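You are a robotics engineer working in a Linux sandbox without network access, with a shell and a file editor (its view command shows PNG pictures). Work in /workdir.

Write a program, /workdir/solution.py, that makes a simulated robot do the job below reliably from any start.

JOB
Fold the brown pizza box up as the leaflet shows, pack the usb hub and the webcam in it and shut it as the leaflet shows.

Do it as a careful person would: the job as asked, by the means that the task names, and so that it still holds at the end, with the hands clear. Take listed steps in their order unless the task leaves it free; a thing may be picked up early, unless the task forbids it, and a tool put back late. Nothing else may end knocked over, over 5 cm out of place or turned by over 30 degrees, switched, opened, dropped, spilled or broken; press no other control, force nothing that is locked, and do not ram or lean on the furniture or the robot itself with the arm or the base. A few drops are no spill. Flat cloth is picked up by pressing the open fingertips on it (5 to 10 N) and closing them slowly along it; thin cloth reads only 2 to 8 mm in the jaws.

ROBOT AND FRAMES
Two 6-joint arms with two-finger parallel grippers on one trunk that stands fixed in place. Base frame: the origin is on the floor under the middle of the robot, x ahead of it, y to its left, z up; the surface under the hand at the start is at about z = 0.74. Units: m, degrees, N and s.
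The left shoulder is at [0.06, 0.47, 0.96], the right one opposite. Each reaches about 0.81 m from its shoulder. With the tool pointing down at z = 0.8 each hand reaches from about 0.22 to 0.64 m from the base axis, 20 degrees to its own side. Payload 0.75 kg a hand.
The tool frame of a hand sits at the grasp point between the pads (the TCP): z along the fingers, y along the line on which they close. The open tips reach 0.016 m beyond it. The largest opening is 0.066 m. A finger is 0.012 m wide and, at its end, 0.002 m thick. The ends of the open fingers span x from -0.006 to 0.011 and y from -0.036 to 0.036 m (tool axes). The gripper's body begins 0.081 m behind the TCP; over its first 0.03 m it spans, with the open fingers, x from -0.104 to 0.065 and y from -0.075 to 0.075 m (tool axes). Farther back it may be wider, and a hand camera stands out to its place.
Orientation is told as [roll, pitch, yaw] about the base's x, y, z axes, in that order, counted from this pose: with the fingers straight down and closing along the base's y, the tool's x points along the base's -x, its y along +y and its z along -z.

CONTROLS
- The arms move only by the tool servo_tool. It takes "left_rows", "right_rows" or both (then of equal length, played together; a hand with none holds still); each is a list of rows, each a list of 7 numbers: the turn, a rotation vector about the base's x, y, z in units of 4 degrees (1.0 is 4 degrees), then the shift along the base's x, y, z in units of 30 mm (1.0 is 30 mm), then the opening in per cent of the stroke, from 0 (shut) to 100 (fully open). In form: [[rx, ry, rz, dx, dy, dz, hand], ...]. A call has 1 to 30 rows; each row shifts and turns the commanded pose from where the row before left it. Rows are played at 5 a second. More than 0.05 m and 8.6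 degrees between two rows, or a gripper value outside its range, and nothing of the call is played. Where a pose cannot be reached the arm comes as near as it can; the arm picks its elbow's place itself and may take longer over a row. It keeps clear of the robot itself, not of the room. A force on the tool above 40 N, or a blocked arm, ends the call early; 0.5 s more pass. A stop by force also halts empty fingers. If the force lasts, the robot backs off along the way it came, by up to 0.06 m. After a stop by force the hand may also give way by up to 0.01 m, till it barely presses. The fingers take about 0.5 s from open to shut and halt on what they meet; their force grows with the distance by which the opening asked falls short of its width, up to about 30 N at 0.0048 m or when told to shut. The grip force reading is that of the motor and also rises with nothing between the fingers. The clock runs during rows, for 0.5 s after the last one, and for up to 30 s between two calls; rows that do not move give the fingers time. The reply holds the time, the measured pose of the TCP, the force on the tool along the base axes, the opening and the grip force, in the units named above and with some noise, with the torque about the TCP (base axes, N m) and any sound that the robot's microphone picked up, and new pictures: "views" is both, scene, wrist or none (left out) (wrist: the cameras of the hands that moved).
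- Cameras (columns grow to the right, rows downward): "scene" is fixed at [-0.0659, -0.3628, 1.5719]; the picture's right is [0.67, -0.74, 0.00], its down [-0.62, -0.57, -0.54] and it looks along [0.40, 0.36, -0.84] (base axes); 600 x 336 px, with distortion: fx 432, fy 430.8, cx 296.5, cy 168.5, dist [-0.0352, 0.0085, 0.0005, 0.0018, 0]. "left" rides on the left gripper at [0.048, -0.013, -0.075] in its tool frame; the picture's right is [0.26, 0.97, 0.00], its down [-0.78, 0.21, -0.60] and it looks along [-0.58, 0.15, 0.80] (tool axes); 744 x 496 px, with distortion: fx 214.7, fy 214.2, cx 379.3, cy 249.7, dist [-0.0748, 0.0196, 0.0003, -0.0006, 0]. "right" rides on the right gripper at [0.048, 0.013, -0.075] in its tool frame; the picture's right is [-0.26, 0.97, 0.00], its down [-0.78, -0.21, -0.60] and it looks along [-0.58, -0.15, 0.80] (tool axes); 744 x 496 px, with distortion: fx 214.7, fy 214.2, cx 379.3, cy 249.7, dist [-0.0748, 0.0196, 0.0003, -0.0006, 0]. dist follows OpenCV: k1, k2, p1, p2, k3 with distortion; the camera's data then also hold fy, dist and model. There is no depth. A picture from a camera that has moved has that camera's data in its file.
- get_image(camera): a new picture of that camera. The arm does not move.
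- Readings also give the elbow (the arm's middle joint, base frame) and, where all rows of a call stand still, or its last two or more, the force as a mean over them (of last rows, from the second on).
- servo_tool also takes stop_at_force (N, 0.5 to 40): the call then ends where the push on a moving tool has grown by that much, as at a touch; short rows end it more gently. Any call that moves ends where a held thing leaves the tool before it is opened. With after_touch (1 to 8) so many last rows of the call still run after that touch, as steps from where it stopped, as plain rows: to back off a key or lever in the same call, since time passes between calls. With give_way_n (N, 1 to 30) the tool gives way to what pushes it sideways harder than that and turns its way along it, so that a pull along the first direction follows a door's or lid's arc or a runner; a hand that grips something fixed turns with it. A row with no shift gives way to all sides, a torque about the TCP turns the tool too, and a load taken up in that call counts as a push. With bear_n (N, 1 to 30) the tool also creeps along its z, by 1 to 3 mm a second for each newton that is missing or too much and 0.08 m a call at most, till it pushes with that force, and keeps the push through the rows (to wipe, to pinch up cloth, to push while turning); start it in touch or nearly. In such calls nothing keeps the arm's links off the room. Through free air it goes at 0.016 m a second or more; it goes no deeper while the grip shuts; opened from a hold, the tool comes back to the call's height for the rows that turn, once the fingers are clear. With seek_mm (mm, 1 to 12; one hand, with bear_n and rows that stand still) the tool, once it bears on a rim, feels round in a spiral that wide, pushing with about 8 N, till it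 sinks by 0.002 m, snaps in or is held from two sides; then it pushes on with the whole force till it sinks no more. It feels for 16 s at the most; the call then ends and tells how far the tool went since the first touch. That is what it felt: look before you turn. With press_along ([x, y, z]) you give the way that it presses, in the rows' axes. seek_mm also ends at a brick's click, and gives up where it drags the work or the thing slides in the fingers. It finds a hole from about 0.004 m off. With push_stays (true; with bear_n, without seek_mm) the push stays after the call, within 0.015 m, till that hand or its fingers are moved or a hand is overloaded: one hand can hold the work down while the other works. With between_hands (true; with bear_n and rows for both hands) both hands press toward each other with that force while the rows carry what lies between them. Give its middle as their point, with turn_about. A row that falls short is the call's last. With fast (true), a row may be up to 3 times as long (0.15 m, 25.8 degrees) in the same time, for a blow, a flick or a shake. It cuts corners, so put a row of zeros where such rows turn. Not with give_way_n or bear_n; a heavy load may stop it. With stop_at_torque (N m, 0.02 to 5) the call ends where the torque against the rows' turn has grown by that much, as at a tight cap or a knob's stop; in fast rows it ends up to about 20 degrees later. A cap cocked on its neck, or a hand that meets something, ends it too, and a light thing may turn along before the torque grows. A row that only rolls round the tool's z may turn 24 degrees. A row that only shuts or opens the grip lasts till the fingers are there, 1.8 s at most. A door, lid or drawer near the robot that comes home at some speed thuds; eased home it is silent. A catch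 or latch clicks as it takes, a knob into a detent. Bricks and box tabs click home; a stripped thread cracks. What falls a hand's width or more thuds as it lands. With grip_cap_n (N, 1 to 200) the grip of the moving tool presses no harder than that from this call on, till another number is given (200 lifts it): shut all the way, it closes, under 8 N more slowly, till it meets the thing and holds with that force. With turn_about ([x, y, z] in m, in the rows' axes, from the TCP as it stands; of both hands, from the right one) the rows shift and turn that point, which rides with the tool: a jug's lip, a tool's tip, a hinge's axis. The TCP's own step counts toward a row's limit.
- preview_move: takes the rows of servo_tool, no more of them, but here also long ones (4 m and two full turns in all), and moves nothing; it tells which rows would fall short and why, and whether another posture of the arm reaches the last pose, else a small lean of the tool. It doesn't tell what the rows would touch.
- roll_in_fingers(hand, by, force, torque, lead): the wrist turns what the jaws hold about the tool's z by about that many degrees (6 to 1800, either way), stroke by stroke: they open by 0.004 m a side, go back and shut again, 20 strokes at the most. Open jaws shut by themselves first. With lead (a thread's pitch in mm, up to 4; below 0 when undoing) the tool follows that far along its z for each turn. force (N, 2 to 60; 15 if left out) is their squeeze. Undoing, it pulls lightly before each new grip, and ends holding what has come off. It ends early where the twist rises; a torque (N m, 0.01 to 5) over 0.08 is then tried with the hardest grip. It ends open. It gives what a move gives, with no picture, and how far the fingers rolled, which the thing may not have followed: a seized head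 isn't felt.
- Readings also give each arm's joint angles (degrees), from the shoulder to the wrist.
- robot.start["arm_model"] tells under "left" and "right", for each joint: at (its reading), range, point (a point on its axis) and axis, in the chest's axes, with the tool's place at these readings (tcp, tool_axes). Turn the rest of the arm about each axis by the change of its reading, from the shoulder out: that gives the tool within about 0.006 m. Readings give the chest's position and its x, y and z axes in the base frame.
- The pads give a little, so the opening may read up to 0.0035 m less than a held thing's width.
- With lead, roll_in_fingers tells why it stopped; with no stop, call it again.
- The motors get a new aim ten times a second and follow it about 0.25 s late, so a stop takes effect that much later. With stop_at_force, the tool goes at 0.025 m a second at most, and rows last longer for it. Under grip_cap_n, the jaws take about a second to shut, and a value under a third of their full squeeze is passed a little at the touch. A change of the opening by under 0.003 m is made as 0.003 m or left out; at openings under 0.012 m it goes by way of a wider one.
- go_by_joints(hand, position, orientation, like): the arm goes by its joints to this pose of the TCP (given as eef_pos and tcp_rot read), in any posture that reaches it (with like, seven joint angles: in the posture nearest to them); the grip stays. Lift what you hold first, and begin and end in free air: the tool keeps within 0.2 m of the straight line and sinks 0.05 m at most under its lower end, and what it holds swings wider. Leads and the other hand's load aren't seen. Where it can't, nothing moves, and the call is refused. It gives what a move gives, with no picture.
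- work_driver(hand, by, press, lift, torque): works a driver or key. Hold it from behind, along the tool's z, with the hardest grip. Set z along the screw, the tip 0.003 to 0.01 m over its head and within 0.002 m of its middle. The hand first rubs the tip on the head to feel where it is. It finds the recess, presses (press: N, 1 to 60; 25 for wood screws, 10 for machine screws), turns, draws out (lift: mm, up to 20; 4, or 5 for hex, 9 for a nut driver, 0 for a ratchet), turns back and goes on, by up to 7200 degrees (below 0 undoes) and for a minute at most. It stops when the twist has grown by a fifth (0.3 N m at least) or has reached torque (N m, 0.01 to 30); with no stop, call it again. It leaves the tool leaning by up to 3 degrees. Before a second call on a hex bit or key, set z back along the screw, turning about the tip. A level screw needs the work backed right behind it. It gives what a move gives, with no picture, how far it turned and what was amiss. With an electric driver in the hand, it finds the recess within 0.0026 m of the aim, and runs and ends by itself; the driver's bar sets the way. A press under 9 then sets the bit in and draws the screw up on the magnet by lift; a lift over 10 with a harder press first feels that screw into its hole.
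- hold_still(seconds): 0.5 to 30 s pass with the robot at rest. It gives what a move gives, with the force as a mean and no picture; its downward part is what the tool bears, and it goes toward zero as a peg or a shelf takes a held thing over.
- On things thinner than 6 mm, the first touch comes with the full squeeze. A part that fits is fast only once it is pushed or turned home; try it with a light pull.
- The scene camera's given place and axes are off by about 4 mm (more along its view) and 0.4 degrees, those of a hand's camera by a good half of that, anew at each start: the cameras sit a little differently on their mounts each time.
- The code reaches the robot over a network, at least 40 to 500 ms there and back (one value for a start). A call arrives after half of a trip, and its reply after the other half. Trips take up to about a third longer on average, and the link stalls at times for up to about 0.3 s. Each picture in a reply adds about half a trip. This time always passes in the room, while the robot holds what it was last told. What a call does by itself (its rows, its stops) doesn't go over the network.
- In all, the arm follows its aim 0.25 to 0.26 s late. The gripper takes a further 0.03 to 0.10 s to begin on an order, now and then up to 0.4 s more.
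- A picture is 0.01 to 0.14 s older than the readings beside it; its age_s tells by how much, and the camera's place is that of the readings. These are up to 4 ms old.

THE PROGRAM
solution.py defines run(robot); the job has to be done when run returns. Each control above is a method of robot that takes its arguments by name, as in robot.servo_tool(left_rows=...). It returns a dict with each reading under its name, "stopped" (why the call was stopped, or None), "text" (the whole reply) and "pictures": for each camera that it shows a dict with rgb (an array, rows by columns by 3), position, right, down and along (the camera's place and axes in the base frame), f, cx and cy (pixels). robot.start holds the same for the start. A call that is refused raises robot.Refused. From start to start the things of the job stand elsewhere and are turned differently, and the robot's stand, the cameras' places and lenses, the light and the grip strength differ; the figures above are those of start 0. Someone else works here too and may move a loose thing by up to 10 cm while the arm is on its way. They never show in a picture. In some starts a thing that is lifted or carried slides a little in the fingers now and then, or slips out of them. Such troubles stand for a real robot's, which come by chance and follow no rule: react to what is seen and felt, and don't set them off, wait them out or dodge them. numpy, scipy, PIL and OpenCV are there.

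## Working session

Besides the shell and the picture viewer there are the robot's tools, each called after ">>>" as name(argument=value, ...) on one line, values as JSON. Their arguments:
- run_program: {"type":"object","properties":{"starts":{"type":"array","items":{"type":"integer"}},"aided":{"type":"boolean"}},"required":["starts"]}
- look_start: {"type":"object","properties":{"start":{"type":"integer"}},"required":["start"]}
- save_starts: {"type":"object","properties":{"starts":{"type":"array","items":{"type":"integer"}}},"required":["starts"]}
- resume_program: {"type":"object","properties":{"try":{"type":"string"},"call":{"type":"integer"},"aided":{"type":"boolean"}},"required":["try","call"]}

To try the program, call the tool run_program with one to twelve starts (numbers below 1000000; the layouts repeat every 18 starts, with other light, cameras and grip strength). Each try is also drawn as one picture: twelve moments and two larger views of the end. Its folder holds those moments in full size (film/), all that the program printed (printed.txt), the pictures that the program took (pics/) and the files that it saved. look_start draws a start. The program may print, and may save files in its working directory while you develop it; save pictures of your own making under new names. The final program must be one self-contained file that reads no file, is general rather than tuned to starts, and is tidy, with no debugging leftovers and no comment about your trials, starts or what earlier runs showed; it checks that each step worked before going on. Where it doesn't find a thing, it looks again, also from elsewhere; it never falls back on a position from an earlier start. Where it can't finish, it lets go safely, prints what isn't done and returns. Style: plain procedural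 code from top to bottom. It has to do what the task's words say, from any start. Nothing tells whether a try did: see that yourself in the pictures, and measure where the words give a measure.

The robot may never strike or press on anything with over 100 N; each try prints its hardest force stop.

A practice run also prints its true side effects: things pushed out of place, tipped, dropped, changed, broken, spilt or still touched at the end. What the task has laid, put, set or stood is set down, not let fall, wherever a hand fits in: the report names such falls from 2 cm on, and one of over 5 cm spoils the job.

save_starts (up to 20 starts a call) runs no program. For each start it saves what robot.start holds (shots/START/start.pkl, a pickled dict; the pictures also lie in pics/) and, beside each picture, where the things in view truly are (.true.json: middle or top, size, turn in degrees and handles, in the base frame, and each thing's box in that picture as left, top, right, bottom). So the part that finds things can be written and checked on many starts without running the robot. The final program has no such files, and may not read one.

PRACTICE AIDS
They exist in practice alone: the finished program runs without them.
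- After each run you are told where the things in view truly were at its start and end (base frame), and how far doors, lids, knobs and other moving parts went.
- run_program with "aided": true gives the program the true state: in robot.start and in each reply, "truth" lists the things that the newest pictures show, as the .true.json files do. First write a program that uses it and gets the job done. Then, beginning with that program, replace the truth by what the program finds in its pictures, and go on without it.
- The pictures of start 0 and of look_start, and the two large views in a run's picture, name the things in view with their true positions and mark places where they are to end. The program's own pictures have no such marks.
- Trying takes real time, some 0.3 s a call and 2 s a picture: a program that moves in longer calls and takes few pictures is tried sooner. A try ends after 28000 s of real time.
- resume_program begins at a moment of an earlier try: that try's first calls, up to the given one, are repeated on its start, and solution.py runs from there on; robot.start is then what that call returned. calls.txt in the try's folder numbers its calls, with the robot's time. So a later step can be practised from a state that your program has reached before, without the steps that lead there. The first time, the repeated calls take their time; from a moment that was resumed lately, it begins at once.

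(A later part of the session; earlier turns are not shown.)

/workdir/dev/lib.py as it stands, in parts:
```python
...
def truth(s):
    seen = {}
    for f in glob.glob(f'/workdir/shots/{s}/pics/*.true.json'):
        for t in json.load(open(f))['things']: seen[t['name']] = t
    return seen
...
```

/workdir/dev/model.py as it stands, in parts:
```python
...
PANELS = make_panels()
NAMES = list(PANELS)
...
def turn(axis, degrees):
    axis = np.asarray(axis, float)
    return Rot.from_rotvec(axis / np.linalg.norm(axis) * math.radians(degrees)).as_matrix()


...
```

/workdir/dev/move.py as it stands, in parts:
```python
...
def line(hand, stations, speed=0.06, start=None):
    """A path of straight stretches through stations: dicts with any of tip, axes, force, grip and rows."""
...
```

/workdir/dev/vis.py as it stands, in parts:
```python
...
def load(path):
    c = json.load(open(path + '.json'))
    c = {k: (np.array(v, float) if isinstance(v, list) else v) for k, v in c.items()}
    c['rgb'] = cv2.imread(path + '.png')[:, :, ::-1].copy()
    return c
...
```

```bash
cd /workdir; cat dev/dbg.py dev/tb.py dev/t5.py dev/t6.py dev/fing.py dev/lib.py dev/tile.py dev/crop.py
```

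```text
import pickle
LOG = []


def overlay(view, scale=1.5, gain=1.4):
    im = cv2.resize(np.clip(view['rgb'][:, :, ::-1] * gain, 0, 255).astype(np.uint8), None, fx=scale, fy=scale, interpolation=cv2.INTER_CUBIC)
    panel, point, uv, normal, offset, sure = match_edges(true_camera(view), frames_now(), 3)
    for p, o, s in zip(uv, offset, sure):
        col = (0, 255, 0) if s > 0.1 and abs(o) < 1.5 else (0, 0, 255)
        cv2.circle(im, tuple(np.round(((p + 0.5) * scale - 0.5) * 4).astype(int)), 4, col, -1, shift=2)
    return im


def in_box(p):
    return box_axes().T @ (p - at(0, 0, 0)) * 1000


class Dbg:
    calls = 0
    looks = 0
    quiet = False


def fmt(a, d=1):
    return '(' + ' '.join('%.*f' % (d, v) for v in a) + ')'


def true_folds(reply):
    out = {}
    names = {'front wall': 'front', 'wall top': 'top', 'inner wall': 'inner', 'back wall': 'back', 'lid': 'lid', 'lid flap': 'flap',
             'right side': 'side+', 'left side': 'side-', 'right front ear': 'fear+', 'left front ear': 'fear-',
             'right back ear': 'bear+', 'left back ear': 'bear-', 'right lid wing': 'wing+', 'left lid wing': 'wing-'}
    t = reply.get('truth') or []
    for thing in (t['things'] if isinstance(t, dict) else t):
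        n = thing['name'][16:]
        if thing['name'].startswith('brown pizza box') and n in names:
            out[names[n]] = thing['now']
        if thing['name'] == 'brown pizza box':
            out['box'] = (*thing['centre'], thing['yaw'], thing['tilt'])
    return out


def trace(paths, call):
    r = Robot.reply
    Dbg.calls += 1
    entry = dict(kind='move', reply={k: v for k, v in r.items() if k != 'pictures'}, x=World.x.copy(), hands={})
    for h in paths:
        entry['hands'][h] = dict(aim=Robot.aim[h], command=Robot.command[h], way=Robot.way[h], bias=Robot.bias[h], force=paths[h][-1][1], q=read_joints(h, r))
        if not Dbg.quiet:
            extra = [l for l in r['text'].split('\n') if not l.startswith(('left', 'right', 'chest', 'clock', 'truth', 'pictures'))]
            print('#%d %5.1fs %s tip %s miss %s F %s w %.1f q %s %s' % (Dbg.n, r['clock'], h[0], fmt(in_box(tip_now(h)[0])), fmt(in_box(tip_now(h)[0]) - in_box(aimed_tip(h)[0])),
                  fmt(r[h + '_contact_force'], 0), r[h + '_gripper_width'] * 1000, fmt(np.degrees(read_joints(h, r)), 0), ' '.join(extra)[:200]))
    LOG.append(entry)


def shown(views, result):
    Dbg.looks += 1
    for v in views:
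        cv2.imwrite('v%03d_%s.jpg' % (Dbg.looks, v['name']), overlay(v))
    LOG.append(dict(kind='look', n=Dbg.looks, x=World.x.copy(), cov=World.cov.copy(), truth=Dbg.truth,
                    views=[{k: w for k, w in v.items() if k not in ('balanced', 'tint', 'light')} for v in views]))
    print('  look %d %s agree %d/%d box %s' % (Dbg.looks, [v['name'] for v in views], *result, fmt(World.x[:3] * (1000, 1000, 1))),
          {h: round(float(fold(h))) for h in HINGES if abs(fold(h)) > 0.5}, 'TRUE', {k: v for k, v in Dbg.truth.items() if k == 'box' or abs(v) > 0.5})


def dump(**more):
    pickle.dump(dict(start=Robot.link.start, log=LOG, white=World.white, **more), open('log.pkl', 'wb'))


class Counted:
    """Counts the calls as calls.txt does, and keeps the newest truth."""
    def __init__(self, robot, n=0):
        self.robot, self.start, self.Refused = robot, robot.start, robot.Refused
        Dbg.n, Dbg.truth = n, true_folds(robot.start)

    def __getattr__(self, name):
        def call(**kw):
            r = getattr(self.robot, name)(**kw)
            Dbg.n += 1
            if r.get('pictures'):
                Dbg.truth = true_folds(r)
            return r
        return call


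def checkpoint(name, **more):
    state = dict(n=Dbg.n, looks=Dbg.looks, world={k: v for k, v in vars(World).items() if not k.startswith('__')},
                 robot={k: v for k, v in vars(Robot).items() if not k.startswith('__') and k not in ('link', 'reply', 'arms')},
                 reply={k: v for k, v in Robot.reply.items() if k != 'pictures'},
                 start={k: Dbg.start[k] for k in ('arm_model', 'chest position', 'chest axes')}, more=more)
    pickle.dump(state, open('cp_%s.pkl' % name, 'wb'))
    print('== checkpoint %s at call %d' % (name, Dbg.n))


def restore(robot, blob):
    import base64
    state = pickle.loads(base64.b64decode(blob))
    for k, v in state['world'].items():
        setattr(World, k, v)
    for k, v in state['robot'].items():
        setattr(Robot, k, v)
    Dbg.start, Dbg.looks = state['start'], state['looks']
    Robot.arms = {h: Arm(state['start'], h) for h in HANDS}
    Robot.link = Counted(robot, state['n'])
    Robot.reply = dict(state['reply'], **{k: v for k, v in robot.start.items() if k != 'pictures'})
    return state['more']

def begin(robot):
    Dbg.start = robot.start
    connect(Counted(robot))
    for c in ('scene', 'left', 'right'):
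        learn_white(c, robot.start['pictures'][c])
    find_blank([prepare('scene', robot.start)])
    look('scene', reaches=(8, 5, 3, 3))
    for h in HANDS:
        look(h, reaches=(36, 30, 24, 16, 10, 6, 4, 3, 3))

def baxes(pointing, side):
    B = box_axes()
    return axes_of(B @ pointing, B @ side)

def fly(hand, tip, R, grip=None, views='wrist'):
    q = posture_for(hand, tip, R)
    if q is None:
        raise Trouble('no posture')
    play({hand: sweep(hand, [q], grip)}, views=views)
    learn_bias(hand)

def peek(*hands):
    for h in hands:
        loosen(BOX, (0.002, 0.002, 1))
        if h not in Robot.reply.get('pictures', {}):
            Robot.reply = dict(Robot.reply, pictures=dict(Robot.reply.get('pictures', {}), **Robot.link.get_image(camera=h)['pictures']))
        t = Dbg.truth
        for k in HINGES:
            if k in t: doubt(slot(k), 1, t[k])
        if 'box' in t and (np.hypot(*(World.x[:2] - t['box'][:2])) > 0.006 or abs(World.x[2] - t['box'][3]) > 2):
            doubt(BOX, (0.002, 0.002, 1), (*t['box'][:2], t['box'][3]))
        look(h)

def run(robot):
    try:
        if BLOB:
            rest(robot, **restore(robot, BLOB))
        else:
            main(robot)
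    except Trouble as e:
        print('TROUBLE', e)
    except Exception:
        import traceback; print(traceback.format_exc())
    dump()

def main(robot):
    begin(robot)
    R = baxes((0, 0, -1), (0, 1, 0))
    fly('left', at(60, 40, 120), R); look('left')
    fly('left', at(105, 0, 40), R); look('left')
    checkpoint('a')
    rest(robot)

def rest(robot):
    B = box_axes(); O = at(0, 0, 0)
    def pose(tilt, gap, x=72, z=3):
        t = math.radians(tilt)
        R = axes_of(B @ (math.sin(t), 0, -math.cos(t)), B @ (0, 1, 0))
        return dict(tip=O + B @ (x + gap / 2 * math.cos(t), 0, z + gap / 2 * math.sin(t)) / 1000, axes=R)
    state = dict(force=np.zeros(3))
    def go(stations, speed=0.03, views='wrist', **kw):
        path = line('left', stations, speed=speed, start=(Robot.aim['left'], state['force'], Robot.grip['left']))
        state['force'] = path[-1][1]
        play({'left': path}, views=views, **kw)
        tip, R = tip_now('left'); out = R[:, 1] * np.sign(R[:, 1] @ B[:, 0]); w = Robot.reply['left_gripper_width']
        print('     inner', fmt(in_box(tip - out * w / 2)), 'outer', fmt(in_box(tip + out * w / 2)), 'tilt %.1f' % math.degrees(math.asin(out[2])), 'gf', Robot.reply['left_gripper_force'])
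        if views: peek('left')
    p = pose(-4, 66, z=13, x=69)
    go([p]); settle('left', p['tip'], p['axes'])
    go([pose(-4, 66, x=69), dict(force=(0, 0, -12), rows=3), dict(grip=58 / 0.66, rows=2), dict(force=(0, 0, -22), rows=2)])
    go([dict(grip=0, rows=3)], grip_cap_n=10)
    go([pose(t, 55, x=75) for t in (2, 8, 14, 20, 26)], speed=0.12)
    go([pose(t, 55, x=75) for t in (32, 38, 44)], speed=0.12)
    go([dict(grip=100, rows=2), dict(pose(45, 66, x=77, z=8), force=(0, 0, 0)), pose(0, 66, x=77, z=8)], speed=0.08, grip_cap_n=200)
    checkpoint('b')

def rest(robot):
    forces = {h: np.zeros(3) for h in HANDS}
    forces['right'] = np.array([0, 0, -20.])
    def go(hand, stations, speed=0.04, views='wrist', **kw):
        path = line(hand, stations, speed=speed, start=(Robot.aim[hand], forces[hand], Robot.grip[hand]))
        forces[hand] = path[-1][1]
        play({hand: path}, views=views, **kw)
        if views: peek(hand)
    def pad(x, z, r=20, y=55):
        t = math.radians(r)
        return dict(tip=at(x - 33 * math.cos(t), y, z + 33 * math.sin(t)), axes=baxes((-math.sin(t), 0, -math.cos(t)), (0, 1, 0)))
    def arc(a, rho=36):
        t = math.radians(a)
        return pad(81.5 + rho * math.cos(t) + 1.5 * math.sin(t), 1.5 + rho * math.sin(t) - 1.5 * math.cos(t), max(0, min(20, 90 - a)))
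    go('right', [dict(force=(0, 0, 0), rows=2), dict(tip=at(-20, -10, 20)), dict(tip=at(-20, -62, 20)), dict(tip=at(-20, -62, 6)), dict(force=(0, 0, -22), rows=3)], views=None)
    go('left', [pad(135, 6), pad(126, 6), pad(118, 18), pad(106, 28), arc(65)])
    for a in (90, 110, 130, 150, 165):
        go('left', [arc(b) for b in range(max(65, a - 70), a + 1, 10)] + [arc(a)])
        go('left', [arc(b) for b in range(a - 10, a - 66, -10)] + [arc(a - 66)])
    checkpoint('d')
from lib import *
from scipy.optimize import least_squares
pics=[]
for s in range(18):
    d=offline(s)
    for h in HANDS:
        v=prepare(h,d); v['w']=d[h+'_gripper_width']; v['s']=s; pics.append(v)
def lines(P):
    A,B,C,D=P[0:3],P[3:6],P[6:9],P[9:12]   # tip -x, tip +x, up the pad's -x edge, up the outer +x edge
    return [(C,A,np.linspace(0.05,0.9,12)),(A,B,np.linspace(0.25,0.75,5)),(B,D,np.linspace(0.1,0.95,12))]
P0=np.array([-0.5,0,16, 8.5,0.5,16, -14,2.8,-19, 15,16,-19.])
def pts(P,w):
    out=[];dirs=[]
    for sg in(1,-1):
        for a,b,t in lines(P):
            for k in t:
                p=(a+(b-a)*k)/1000; out.append([p[0],sg*(p[1]+w/2),p[2]]); dd=(b-a)/np.linalg.norm(b-a); dirs.append([dd[0],sg*dd[1],dd[2]])
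    return np.array(out),np.array(dirs)
def cam(v,e):
    ax=from_rotvec(e[:3])@v['mount'][:,1:]
    return dict(v,position=v['mount'][:,0]+e[3:],right=ax[:,0],down=ax[:,1],along=ax[:,2])
def measure(v,e,P,reach):
    p,dd=pts(P,v['w']); c=cam(v,e); uv=project(c,p); t=project(c,p+1e-3*dd)-uv; t/=np.linalg.norm(t,axis=1)[:,None]
    n=np.c_[t[:,1],-t[:,0]]; inside=project(c,np.c_[np.full(len(p),0.004),np.sign(p[:,1])*(v['w']/2+0.003),np.zeros(len(p))])
    n*=np.sign(((uv-inside)*n).sum(1))[:,None]
    o=np.arange(-reach,reach+0.1,0.5); L=sample(v['light'],uv[:,None]+n[:,None]*o[:,None]); g=(L[:,2:]-L[:,:-2])
    k=np.clip(g.argmax(1),1,g.shape[1]-2); r=np.arange(len(k)); a,b,c_=g[r,k-1],g[r,k],g[r,k+1]
    off=o[1:-1][k]+0.5*np.clip(0.5*(a-c_)/np.minimum(a-2*b+c_,-1e-6),-0.5,0.5)
    return uv+n*off[:,None],n,np.clip((b-4)/8,0,1)
E=np.zeros((len(pics),6)); P=P0.copy(); SP=np.array([0.004]*3+[0.0022]*3)
for it,reach in enumerate((14,10,6,4,3,3)):
    M=[measure(v,e,P,reach) for v,e in zip(pics,E)]
    def res1(v,e,P,m): return ((project(cam(v,e),pts(P,v['w'])[0])-m[0])*m[1]).sum(1)*m[2]
    sc=max(reach/5,0.5)
    for i,v in enumerate(pics): E[i]=least_squares(lambda e: np.r_[res1(v,e,P,M[i]),e/SP*0.5],E[i],loss='cauchy',f_scale=sc*2,x_scale=SP).x
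    # joint step
    n=len(pics); H=np.zeros((12+6*n,)*2); g=np.zeros(12+6*n)
    for i,v in enumerate(pics):
        r=res1(v,E[i],P,M[i]); w=1/(1+(r/sc)**2)/0.5**2
        JP=np.stack([(res1(v,E[i],P+0.01*k,M[i])-r)/0.01 for k in np.eye(12)],1); JE=np.stack([(res1(v,E[i]+1e-5*k,P,M[i])-r)/1e-5 for k in np.eye(6)],1)
        J=np.c_[JP,JE]; ix=np.r_[0:12,12+6*i:18+6*i]; H[np.ix_(ix,ix)]+=J.T@(J*w[:,None]); g[ix]-=J.T@(w*r)
    pr=np.r_[[1/2**2,1/0.7**2,1/0.7**2]*2,[1/3**2,1/2**2,1/0.1**2]*2,np.tile(1/SP**2,n)]; H+=np.diag(pr); g-=pr*np.r_[P-P0,E.ravel()]
    dx=np.linalg.solve(H,g); P+=dx[:12]; E+=dx[12:].reshape(n,6)
    R=np.array([res1(v,E[i],P,M[i]) for i,v in enumerate(pics)]); print(reach,P.round(2),'med res',np.median(np.abs(R[R!=0])).round(2))
print('mean',(E[:,3:]*1000).mean(0).round(2),'sd',(E[:,3:]*1000).std(0).round(2),np.degrees(E[:,:3]).std(0).round(2))
print('left',(E[::2,3:]*1000).mean(0).round(2),'right',(E[1::2,3:]*1000).mean(0).round(2))
print((E[:,3:]*1000).round(1).reshape(18,6)); print([int(((np.abs(r)<1)&(m[2]>0.3)).sum()) for r,m in zip(R,M)])
ims=[]
for i in (0,1,10,13,24,25):
    v=pics[i]; im=cv2.resize((255*np.clip(v['rgb'][:,:,::-1]/255*1.4,0,1)**0.7).astype(np.uint8),None,fx=3,fy=3,interpolation=cv2.INTER_CUBIC)
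    for p in project(cam(v,E[i]),pts(P,v['w'])[0]): cv2.circle(im,tuple(np.round((p+0.5)*3-0.5).astype(int)),2,(0,255,0),-1)
    ims.append(cv2.rotate(im[3*130:3*330,3*220:3*540],cv2.ROTATE_180))
cv2.imwrite('/workdir/my/a.png',np.vstack([np.hstack(ims[i:i+2]) for i in (0,2,4)]))
import os
_d = os.path.dirname(os.path.abspath(__file__))
for _f in ('model.py', 'arm.py', 'see.py', 'move.py', 'dbg.py'):
    exec(compile(open(os.path.join(_d, _f)).read(), _f, 'exec'))
import json, glob, pickle, time
from vis import load
np.set_printoptions(suppress=True, linewidth=200)
def truth(s):
    seen = {}
    for f in glob.glob(f'/workdir/shots/{s}/pics/*.true.json'):
        for t in json.load(open(f))['things']: seen[t['name']] = t
    return seen
class Fake:
    def __init__(self, start): self.start = start
def offline(s):
    d = pickle.load(open(f'/workdir/shots/{s}/start.pkl', 'rb')); connect(Fake(d))
    World.x = np.zeros(len(SPREAD)); World.cov = np.diag(SPREAD ** 2)
    for c in ('scene', 'left', 'right'): learn_white(c, d['pictures'][c])
    return d
import sys, cv2, numpy as np
# tile.py cols width files...
cols, w = int(sys.argv[1]), int(sys.argv[2]); ims = []
for f in sys.argv[3:]:
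    im = cv2.imread(f)
    if im is None: continue
    if not f.endswith('.jpg'): im = np.clip(im * 1.5, 0, 255).astype(np.uint8)
    if 'left' in f or 'right' in f: im = cv2.rotate(im, cv2.ROTATE_180)
    im = cv2.resize(im, (w, int(w * im.shape[0] / im.shape[1])), interpolation=cv2.INTER_AREA if w < im.shape[1] else cv2.INTER_CUBIC)
    cv2.putText(im, f.split('/')[-1][:-4], (5, 18), 0, 0.6, (0, 255, 255), 2); ims.append(im)
h = max(i.shape[0] for i in ims); ims = [np.pad(i, ((0, h - i.shape[0]), (0, 0), (0, 0))) for i in ims]
ims += [ims[0] * 0] * (-len(ims) % cols)
cv2.imwrite('/workdir/my/a.png', np.vstack([np.hstack(ims[i:i + cols]) for i in range(0, len(ims), cols)]))
import sys, cv2, numpy as np
# crop.py cols x0 y0 x1 y1 scale gain files...
cols=int(sys.argv[1]); x0,y0,x1,y1=map(int,sys.argv[2:6]); s=float(sys.argv[6]); g=float(sys.argv[7]); ims=[]
for f in sys.argv[8:]:
    im=cv2.imread(f)
    if 'left' in f or 'right' in f: im=cv2.rotate(im,cv2.ROTATE_180)
    im=(255*np.clip(im[y0:y1,x0:x1]/255*g,0,1)**0.7).astype(np.uint8)
    im=cv2.resize(im,None,fx=s,fy=s,interpolation=cv2.INTER_CUBIC); cv2.putText(im,f.split('/')[-1][:-4],(5,18),0,0.6,(0,255,255),2); ims.append(im)
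ims+=[ims[0]*0]*(-len(ims)%cols)
cv2.imwrite('/workdir/my/a.png',np.vstack([np.hstack(ims[i:i+cols]) for i in range(0,len(ims),cols)]))
```

View /workdir/start0/pics/000_scene.png

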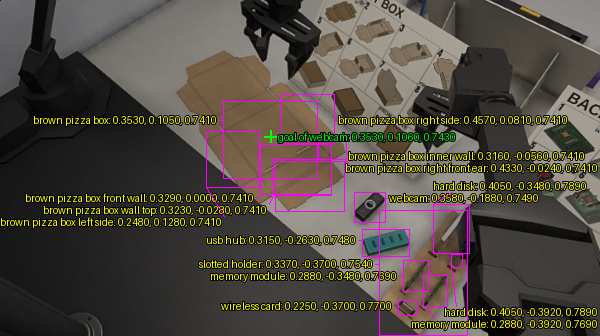

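```bash
cd /workdir; ls my runs runs/012* runs/012*/pics | head -120; cat runs/012*/printed.txt | head -60; cat shots/12/pics/*scene*.true.json | head -c 6000
```

```text
my:
a.png
cal12.pkl
cams.pkl
leaf.png
rect.npy
scenes0.png
scenes1.png

runs:
002_start1
003_start16
004_start12
005_start12
006_start9
007_start12
008_start12
009_start12
010_start12
011_start12
012_start12
013_start12

runs/012_start12:
calls.txt
cp_d.pkl
film
film.png
log.pkl
pics
printed.txt
solution.py
v019_left.jpg
v020_left.jpg
v021_left.jpg
v022_left.jpg
v023_left.jpg
v024_left.jpg
v025_left.jpg
v026_left.jpg
v027_left.jpg
v028_left.jpg
v029_left.jpg

runs/012_start12/pics:
031_left.json
031_left.png
032_left.json
032_left.png
034_left.json
034_left.png
035_left.json
035_left.png
037_left.json
037_left.png
038_left.json
038_left.png
040_left.json
040_left.png
041_left.json
041_left.png
043_left.json
043_left.png
044_left.json
044_left.png
046_left.json
046_left.png
#20  52.0s r tip (-17.3 -61.6 6.9) miss (2.7 0.4 0.9) F (-0 1 28) w 66.1 q (56 42 95 59 21 -88) 
#21  54.6s l tip (73.8 60.3 45.4) miss (6.7 5.3 0.7) F (15 -10 -6) w 66.1 q (38 49 65 12 82 -58) 
  look 19 ['left'] agree 157/509 box (331.7 92.0 -0.2) {'side+': 52} TRUE {'box': (0.331, 0.092, 0.741, 0.0, 0), 'side+': 52.0}
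#22  58.2s l tip (55.9 59.6 43.4) miss (5.9 4.6 5.9) F (12 -9 -5) w 66.1 q (45 34 92 1 53 -47) 
  look 20 ['left'] agree 109/482 box (327.6 94.5 2.0) {'side+': 75} TRUE {'box': (0.328, 0.095, 0.741, 2.0, 0), 'side+': 75.0}
#23  62.1s l tip (86.2 54.9 29.5) miss (2.2 -0.2 3.5) F (-2 2 2) w 66.1 q (37 49 69 13 78 -56) 
  look 21 ['left'] agree 150/488 box (328.2 94.5 1.9) {'side+': 39} TRUE {'box': (0.328, 0.095, 0.741, 2.0, 0), 'side+': 38.5}
#24  66.4s l tip (46.6 58.0 43.3) miss (9.0 3.0 7.5) F (11 -8 -5) w 66.1 q (46 32 96 0 51 -44) 
  look 22 ['left'] agree 95/504 box (327.4 94.4 1.9) {'front': 1, 'side+': 92} TRUE {'box': (0.328, 0.095, 0.741, 2.0, 0), 'side+': 92.1}
#25  70.3s l tip (78.1 56.8 40.0) miss (0.7 1.8 3.3) F (-10 7 1) w 66.1 q (38 47 71 13 78 -56) 
  look 23 ['left'] agree 156/507 box (327.8 94.6 2.2) {'side+': 52} TRUE {'box': (0.328, 0.095, 0.741, 2.0, 0), 'side+': 51.5}
#26  74.5s l tip (35.2 57.6 41.0) miss (8.7 2.6 11.0) F (10 -7 -1) w 66.1 q (47 30 99 0 49 -42) 
  look 24 ['left'] agree 97/508 box (327.3 94.6 2.1) {'side+': 108} TRUE {'box': (0.327, 0.095, 0.741, 2.0, 0), 'side+': 108.2}
#27  78.4s l tip (68.2 56.7 48.1) miss (0.5 1.7 3.7) F (-8 7 2) w 66.1 q (38 44 74 13 77 -56) 
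  look 25 ['left'] agree 142/521 box (327.7 94.6 2.3) {'side+': 67} TRUE {'box': (0.327, 0.095, 0.741, 2.0, 0), 'side+': 66.1}
#28  82.8s l tip (28.0 55.4 32.1) miss (10.0 0.4 11.3) F (5 -1 7) w 66.1 q (48 31 100 1 46 -41) 
  look 26 ['left'] agree 126/490 box (327.1 94.0 2.1) {'side+': 123} TRUE {'box': (0.327, 0.095, 0.741, 2.0, 0), 'side+': 123.5}
#29  85.4s l tip (53.8 56.6 45.9) miss (-0.2 1.6 5.3) F (-7 6 1) w 66.1 q (43 35 89 5 59 -49) 
  look 27 ['left'] agree 105/508 box (327.3 94.4 2.1) {'side+': 84} TRUE {'box': (0.327, 0.095, 0.741, 2.0, 0), 'side+': 84.1}
#30  88.4s l tip (26.6 56.4 26.1) miss (12.5 1.4 13.8) F (6 -1 8) w 66.1 q (48 31 101 1 45 -40) 
  look 28 ['left'] agree 113/459 box (326.9 94.2 2.1) {'side+': 131} TRUE {'box': (0.327, 0.095, 0.741, 2.0, 0), 'side+': 131.8}
#31  90.6s l tip (45.4 57.0 43.9) miss (1.1 1.9 6.6) F (-6 7 2) w 66.1 q (46 32 96 1 51 -44) 
  look 29 ['left'] agree 95/505 box (327.1 94.4 2.2) {'side+': 96} TRUE {'box': (0.327, 0.095, 0.741, 2.0, 0), 'side+': 95.3}
== checkpoint d at call 31
{"time_s": 0.0, "things": [{"name": "brown pizza box", "centre": [0.358, 0.087, 0.741], "size": [0.163, 0.163, 0.003], "yaw": -5.0, "tilt": 0, "foot_top_z": [0.74, 0.743], "box": [212, 148, 287, 224]}, {"name": "usb hub", "centre": [0.35, -0.286, 0.748], "size": [0.09, 0.034, 0.017], "yaw": -26.0, "tilt": 0, "foot_top_z": [0.74, 0.757], "box": [385, 126, 403, 164]}, {"name": "brown pizza box inside", "top": [0.358, 0.088, 0.743], "size": [0.136, 0.126], "yaw": -5.0}, {"name": "webcam", "centre": [0.286, -0.18, 0.749], "size": [0.074, 0.03, 0.019], "yaw": -42.0, "tilt": 0, "foot_top_z": [0.74, 0.759], "box": [351, 165, 373, 197]}, {"name": "brown pizza box front wall", "centre": [0.349, -0.02, 0.741], "moves": "turns", "axis": [-1.0, 0.09, 0.0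], "pivot": [0.351, 0.005, 0.741], "now": -0.0, "shut_open": [90.0, 0.0], "box": [276, 142, 308, 210]}, {"name": "brown pizza box left side", "centre": [0.251, 0.096, 0.741], "moves": "turns", "axis": [0.09, 1.0, 0.0], "pivot": [0.277, 0.094, 0.741], "now": -0.0, "shut_open": [90.0, 0.0], "box": [220, 210, 290, 245]}, {"name": "brown pizza box wall top", "centre": [0.346, -0.049, 0.741], "moves": "turns", "axis": [-1.0, 0.09, 0.0], "pivot": [0.347, -0.045, 0.741], "now": -0.0, "shut_open": [90.0, 0.0], "box": [295, 144, 311, 205]}, {"name": "brown pizza box right side", "centre": [0.465, 0.077, 0.741], "moves": "turns", "axis": [-0.09, -1.0, 0.0], "pivot": [0.439, 0.08, 0.741], "now": -0.0, "shut_open": [90.0, 0.0]}, {"name": "brown pizza box left front ear", "centre": [0.242, -0.011, 0.741], "handles": [[0.25, -0.034, 0.741]], "moves": "turns", "axis": [-1.0, 0.09, 0.0], "pivot": [0.244, 0.018, 0.741], "now": -0.0, "shut_open": [90.0, 0.0], "box": [286, 207, 314, 231]}, {"name": "brown pizza box inner wall", "centre": [0.344, -0.077, 0.741], "handles": [[0.342, -0.094, 0.741]], "moves": "turns", "axis": [-1.0, 0.09, 0.0], "pivot": [0.346, -0.052, 0.741], "now": -0.0, "shut_open": [90.0, 0.0], "box": [297, 140, 331, 204]}, {"name": "brown pizza box back wall", "centre": [0.368, 0.194, 0.741], "moves": "turns", "axis": [1.0, -0.09, 0.0], "pivot": [0.365, 0.168, 0.741], "now": -0.0, "shut_open": [90.0, 0.0], "box": [192, 172, 219, 228]}, {"name": "brown pizza box right front ear", "centre": [0.455, -0.03, 0.741], "handles": [[0.449, -0.052, 0.741]], "moves": "turns", "axis": [-1.0, 0.09, 0.0], "pivot": [0.459, -0.001, 0.741], "now": -0.0, "shut_open": [90.0, 0.0], "box": [278, 127, 297, 144]}, {"name": "brown pizza box left back ear", "centre": [0.261, 0.202, 0.741], "handles":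 [[0.273, 0.223, 0.741]], "moves": "turns", "axis": [1.0, -0.09, 0.0], "pivot": [0.258, 0.174, 0.741], "now": 0.0, "shut_open": [90.0, 0.0], "box": [196, 225, 224, 247]}, {"name": "brown pizza box right back ear", "centre": [0.474, 0.184, 0.741], "handles": [[0.472, 0.206, 0.741]], "moves": "turns", "axis": [1.0, -0.09, 0.0], "pivot": [0.472, 0.155, 0.741], "now": 0.0, "shut_open": [90.0, 0.0]}, {"name": "hard disk", "centre": [0.405, -0.398, 0.789], "size": [0.01, 0.1, 0.07], "yaw": -90.0, "tilt": 0, "foot_top_z": [0.754, 0.824], "box": [423, 96, 447, 130]}, {"name": "leaflet", "centre": [0.625, 0.015, 0.873], "size": [0.42, 0.193, 0.265], "yaw": -89.0, "tilt": 0, "foot_top_z": [0.74, 1.005], "box": [127, -3, 336, 137]}]}
```

View /workdir/my/leaf.png

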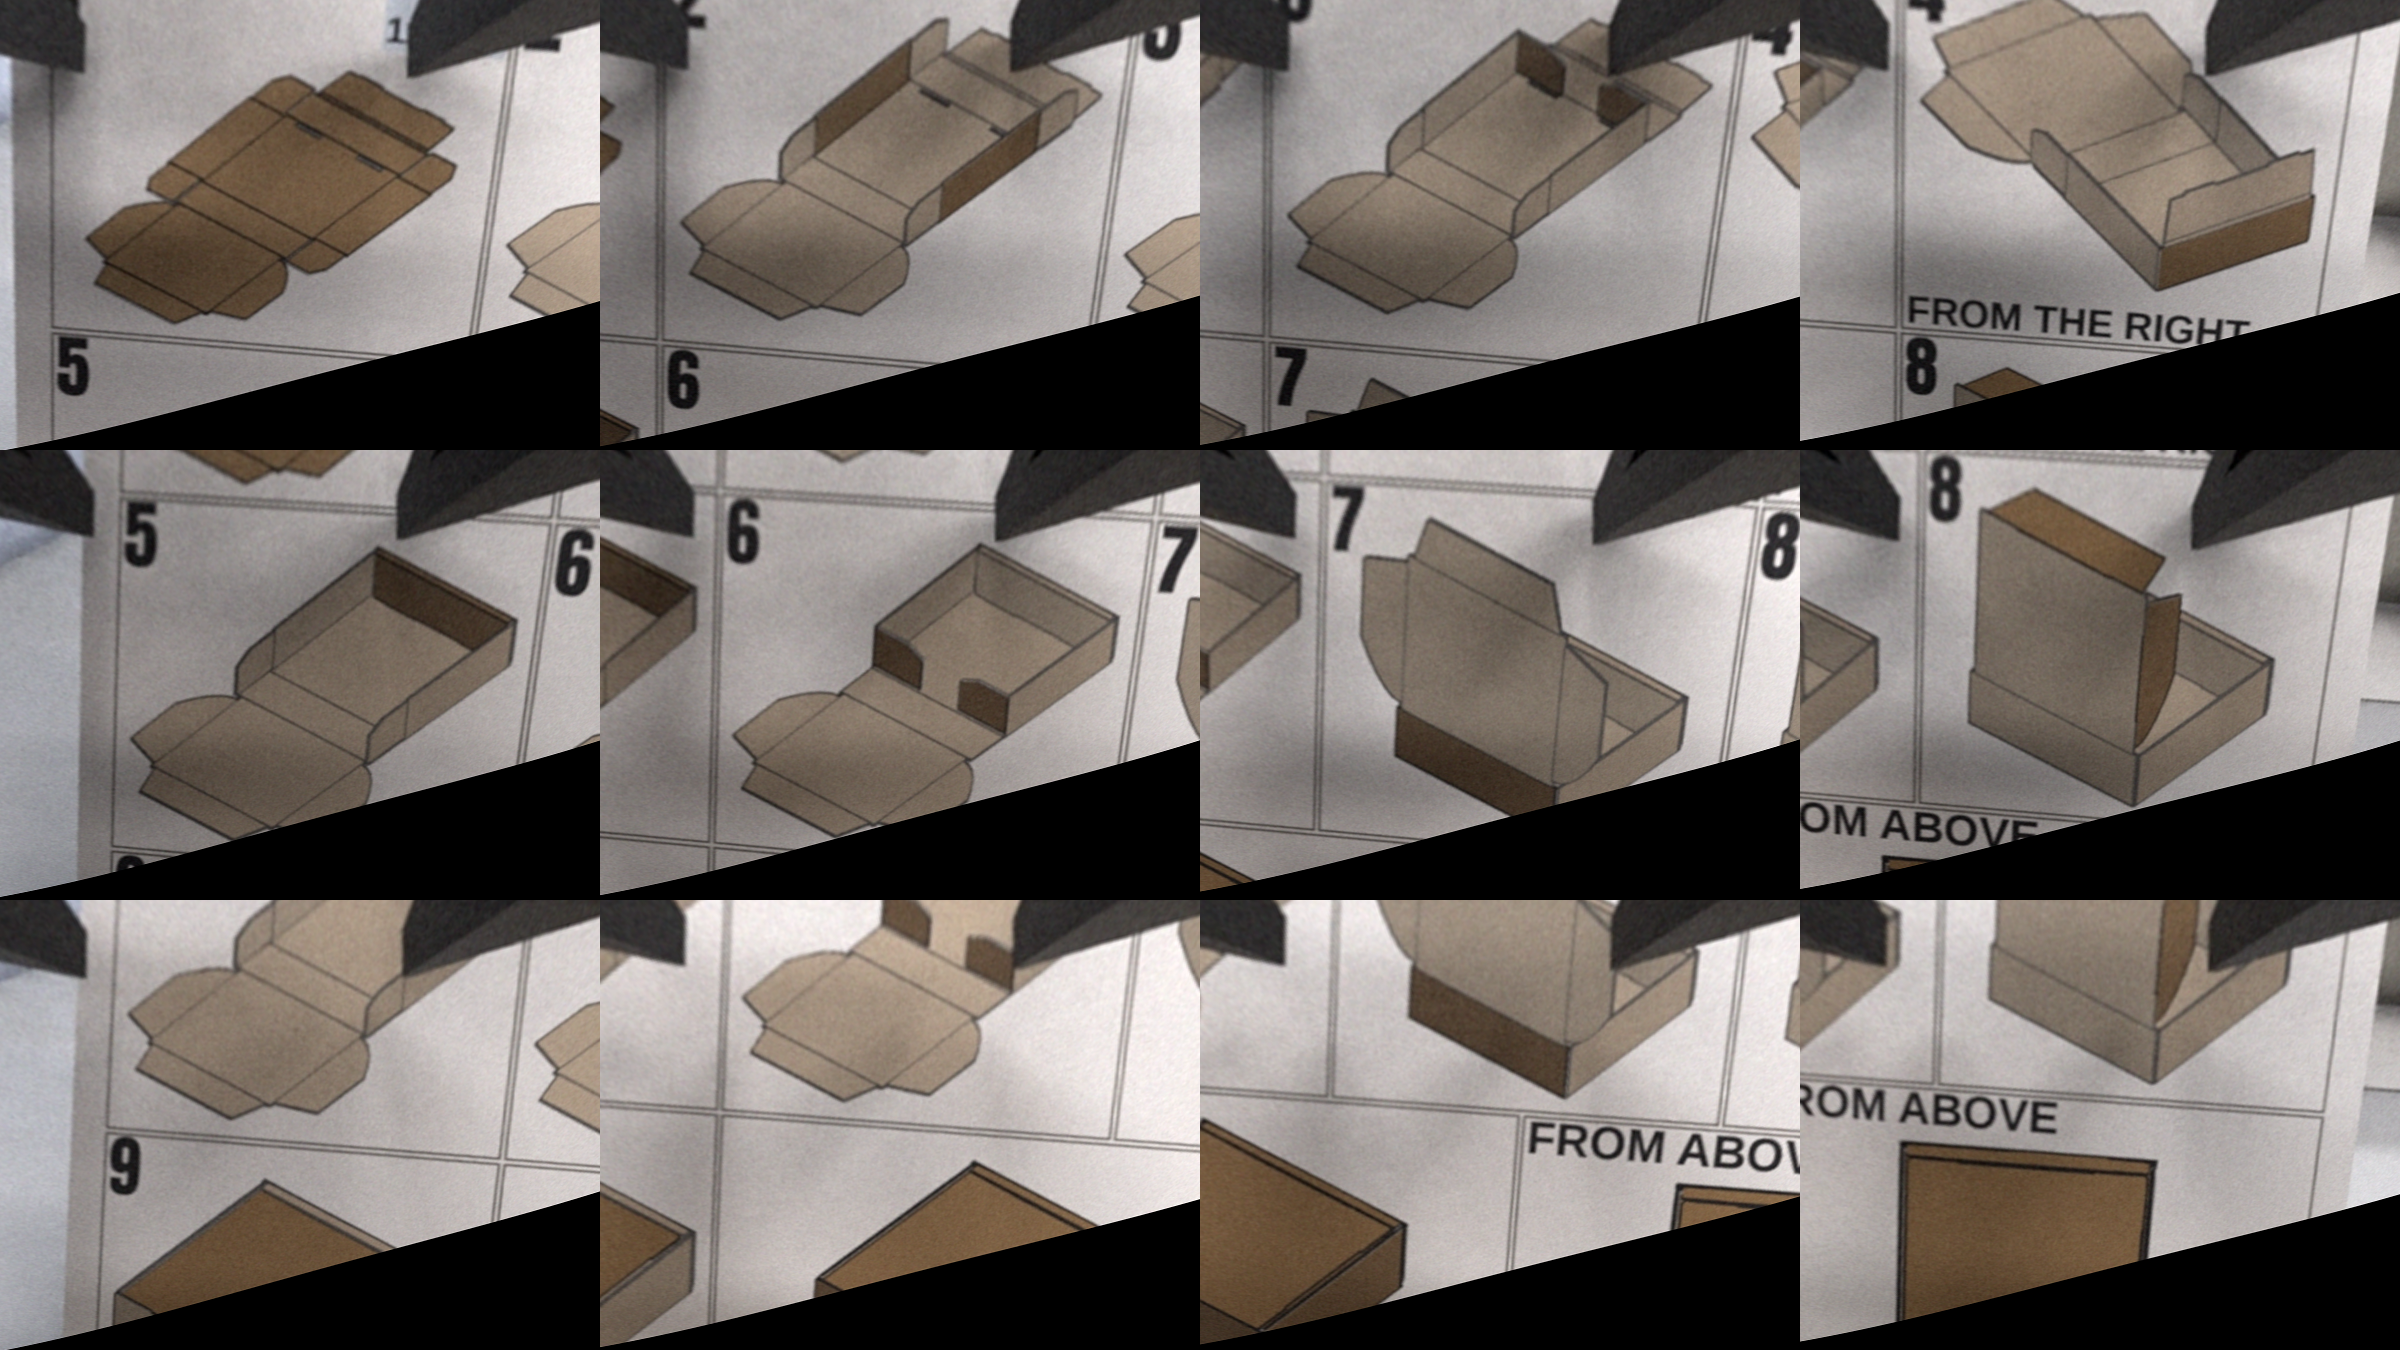

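```bash
cd /workdir; cat runs/012*/calls.txt | tail -15; python3 - <<'E'
import json,glob
for f in sorted(glob.glob('shots/12/pics/*.true.json')):
    for t in json.load(open(f))['things']:
        if 'pizza' in t['name'] and ('lid' in t['name'] or 'flap' in t['name']): print(f[-20:], t)
E
python3 dev/hand_view.py 2>/dev/null; cat dev/hand_view.py
```

```text
17 44.1 s servo_tool
18 46.6 s servo_tool
19 48.2 s servo_tool
20 52.0 s servo_tool
21 54.6 s servo_tool
22 58.2 s servo_tool
23 62.1 s servo_tool
24 66.4 s servo_tool
25 70.3 s servo_tool
26 74.5 s servo_tool
27 78.4 s servo_tool
28 82.8 s servo_tool
29 85.4 s servo_tool
30 88.4 s servo_tool
31 90.6 s servo_tool
6 camera in tool [-288.    0. -113.]
8 camera in tool [  -1.  291. -118.]
10 camera in tool [ 292.   -1. -115.]
from lib import *
import sys
d=pickle.load(open('/workdir/runs/013_start12/log.pkl','rb')); connect(Fake(d['start']))
L={e['n']:e for e in d['log'] if e['kind']=='look'}
def get(n):
    e=L[n]; World.x=e['x']; cam=true_camera(e['views'][0]); p,R,_=true_tool('right',e['views'][1]['q']); return cam,p,R
def rect(n,axis,off=0,lim=(130,-230,30),s=3):
    cam,p,R=get(n)
    a=np.arange(-lim[0],lim[0],1/s); z=np.arange(lim[1],lim[2],1/s); A,Z=np.meshgrid(a,z)
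    P=p+(A[...,None]*R[:,axis]+Z[...,None]*R[:,2]+off*R[:,1-axis])/1000
    uv=project(cam,P).astype(np.float32)
    im=cv2.remap(cam['rgb'][:,:,::-1],uv[...,0],uv[...,1],cv2.INTER_CUBIC); im=(255*np.clip(im/255*1.6,0,1)**0.55).astype(np.uint8)
    ov=im.copy()
    for k in range(-lim[0]//20*20,lim[0],20):
        cv2.line(ov,(int((k+lim[0])*s),0),(int((k+lim[0])*s),2000),(0,255,255),1); cv2.putText(im,str(k),(int((k+lim[0])*s),12),0,0.4,(0,0,255),1);cv2.putText(ov,str(k),(int((k+lim[0])*s),12),0,0.4,(0,0,255),1)
    for k in range(lim[1]//20*20,lim[2],20):
        cv2.line(ov,(0,int((k-lim[1])*s)),(2000,int((k-lim[1])*s)),(0,255,255),1); cv2.putText(im,str(k),(0,int((k-lim[1])*s)),0,0.4,(0,0,255),1);cv2.putText(ov,str(k),(0,int((k-lim[1])*s)),0,0.4,(0,0,255),1)
    print(n,'camera in tool',(R.T@(cam['position']-p)*1000).round())
    return cv2.addWeighted(im,0.75,ov,0.25,0)
if __name__=='__main__':
    cv2.imwrite('/workdir/my/a.png',np.hstack([rect(6,1,s=2.5),rect(8,0,s=2.5),rect(10,1,s=2.5)]))
```

```bash
cd /workdir/dev; cat > lay.py <<'E'
from lib import *
def rect(c,s,yaw):
    R=turn((0,0,1),yaw)[:2,:2]; return np.array(c[:2])+(np.array([[1,1],[1,-1],[-1,-1],[-1,1]])*np.array(s[:2])/2)@R.T
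ims=[]
for s in range(18):
    T=truth(s); im=np.full((330,480,3),255,np.uint8); k=430
    def px(p): p=np.atleast_2d(p); return np.c_[(0.62-p[:,1])*k,(0.78-p[:,0])*k].astype(np.int32)
    b=T['brown pizza box']; R=turn((0,0,1),b['yaw'])[:2,:2]
    for n in NAMES: cv2.polylines(im,[px(np.array(PANELS[n][3])/1000@R.T+b['centre'][:2])],True,(40,90,160))
    for n,t in T.items():
        if 'pizza' in n or 'centre' not in t or 'size' not in t: continue
        col={'usb hub':(160,160,0),'webcam':(0,0,0),'leaflet':(0,160,0)}.get(n,(0,0,255))
        cv2.polylines(im,[px(rect(t['centre'],t['size'],t['yaw']))],True,col,2 if n in('usb hub','webcam') else 1)
    for sh in (0.47,-0.47): cv2.circle(im,tuple(px(np.array([0.06,sh]))[0]),int(0.6*k),(200,200,200))
    cv2.line(im,tuple(px(np.array([0.177,0.7]))[0]),tuple(px(np.array([0.177,-0.7]))[0]),(100,100,100))
    cv2.line(im,tuple(px(np.array([0,0]))[0]),tuple(px(np.array([0.8,0]))[0]),(220,220,220))
    cv2.putText(im,str(s),(5,20),0,0.7,(0,0,0),2); cv2.rectangle(im,(0,0),(479,329),(0,0,0)); ims.append(im)
ims+=[ims[0]*0]*2
cv2.imwrite('/workdir/my/a.png',np.vstack([np.hstack(ims[i:i+4]) for i in range(0,20,4)]))
E
python3 lay.py
```

```text
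(no output)
```

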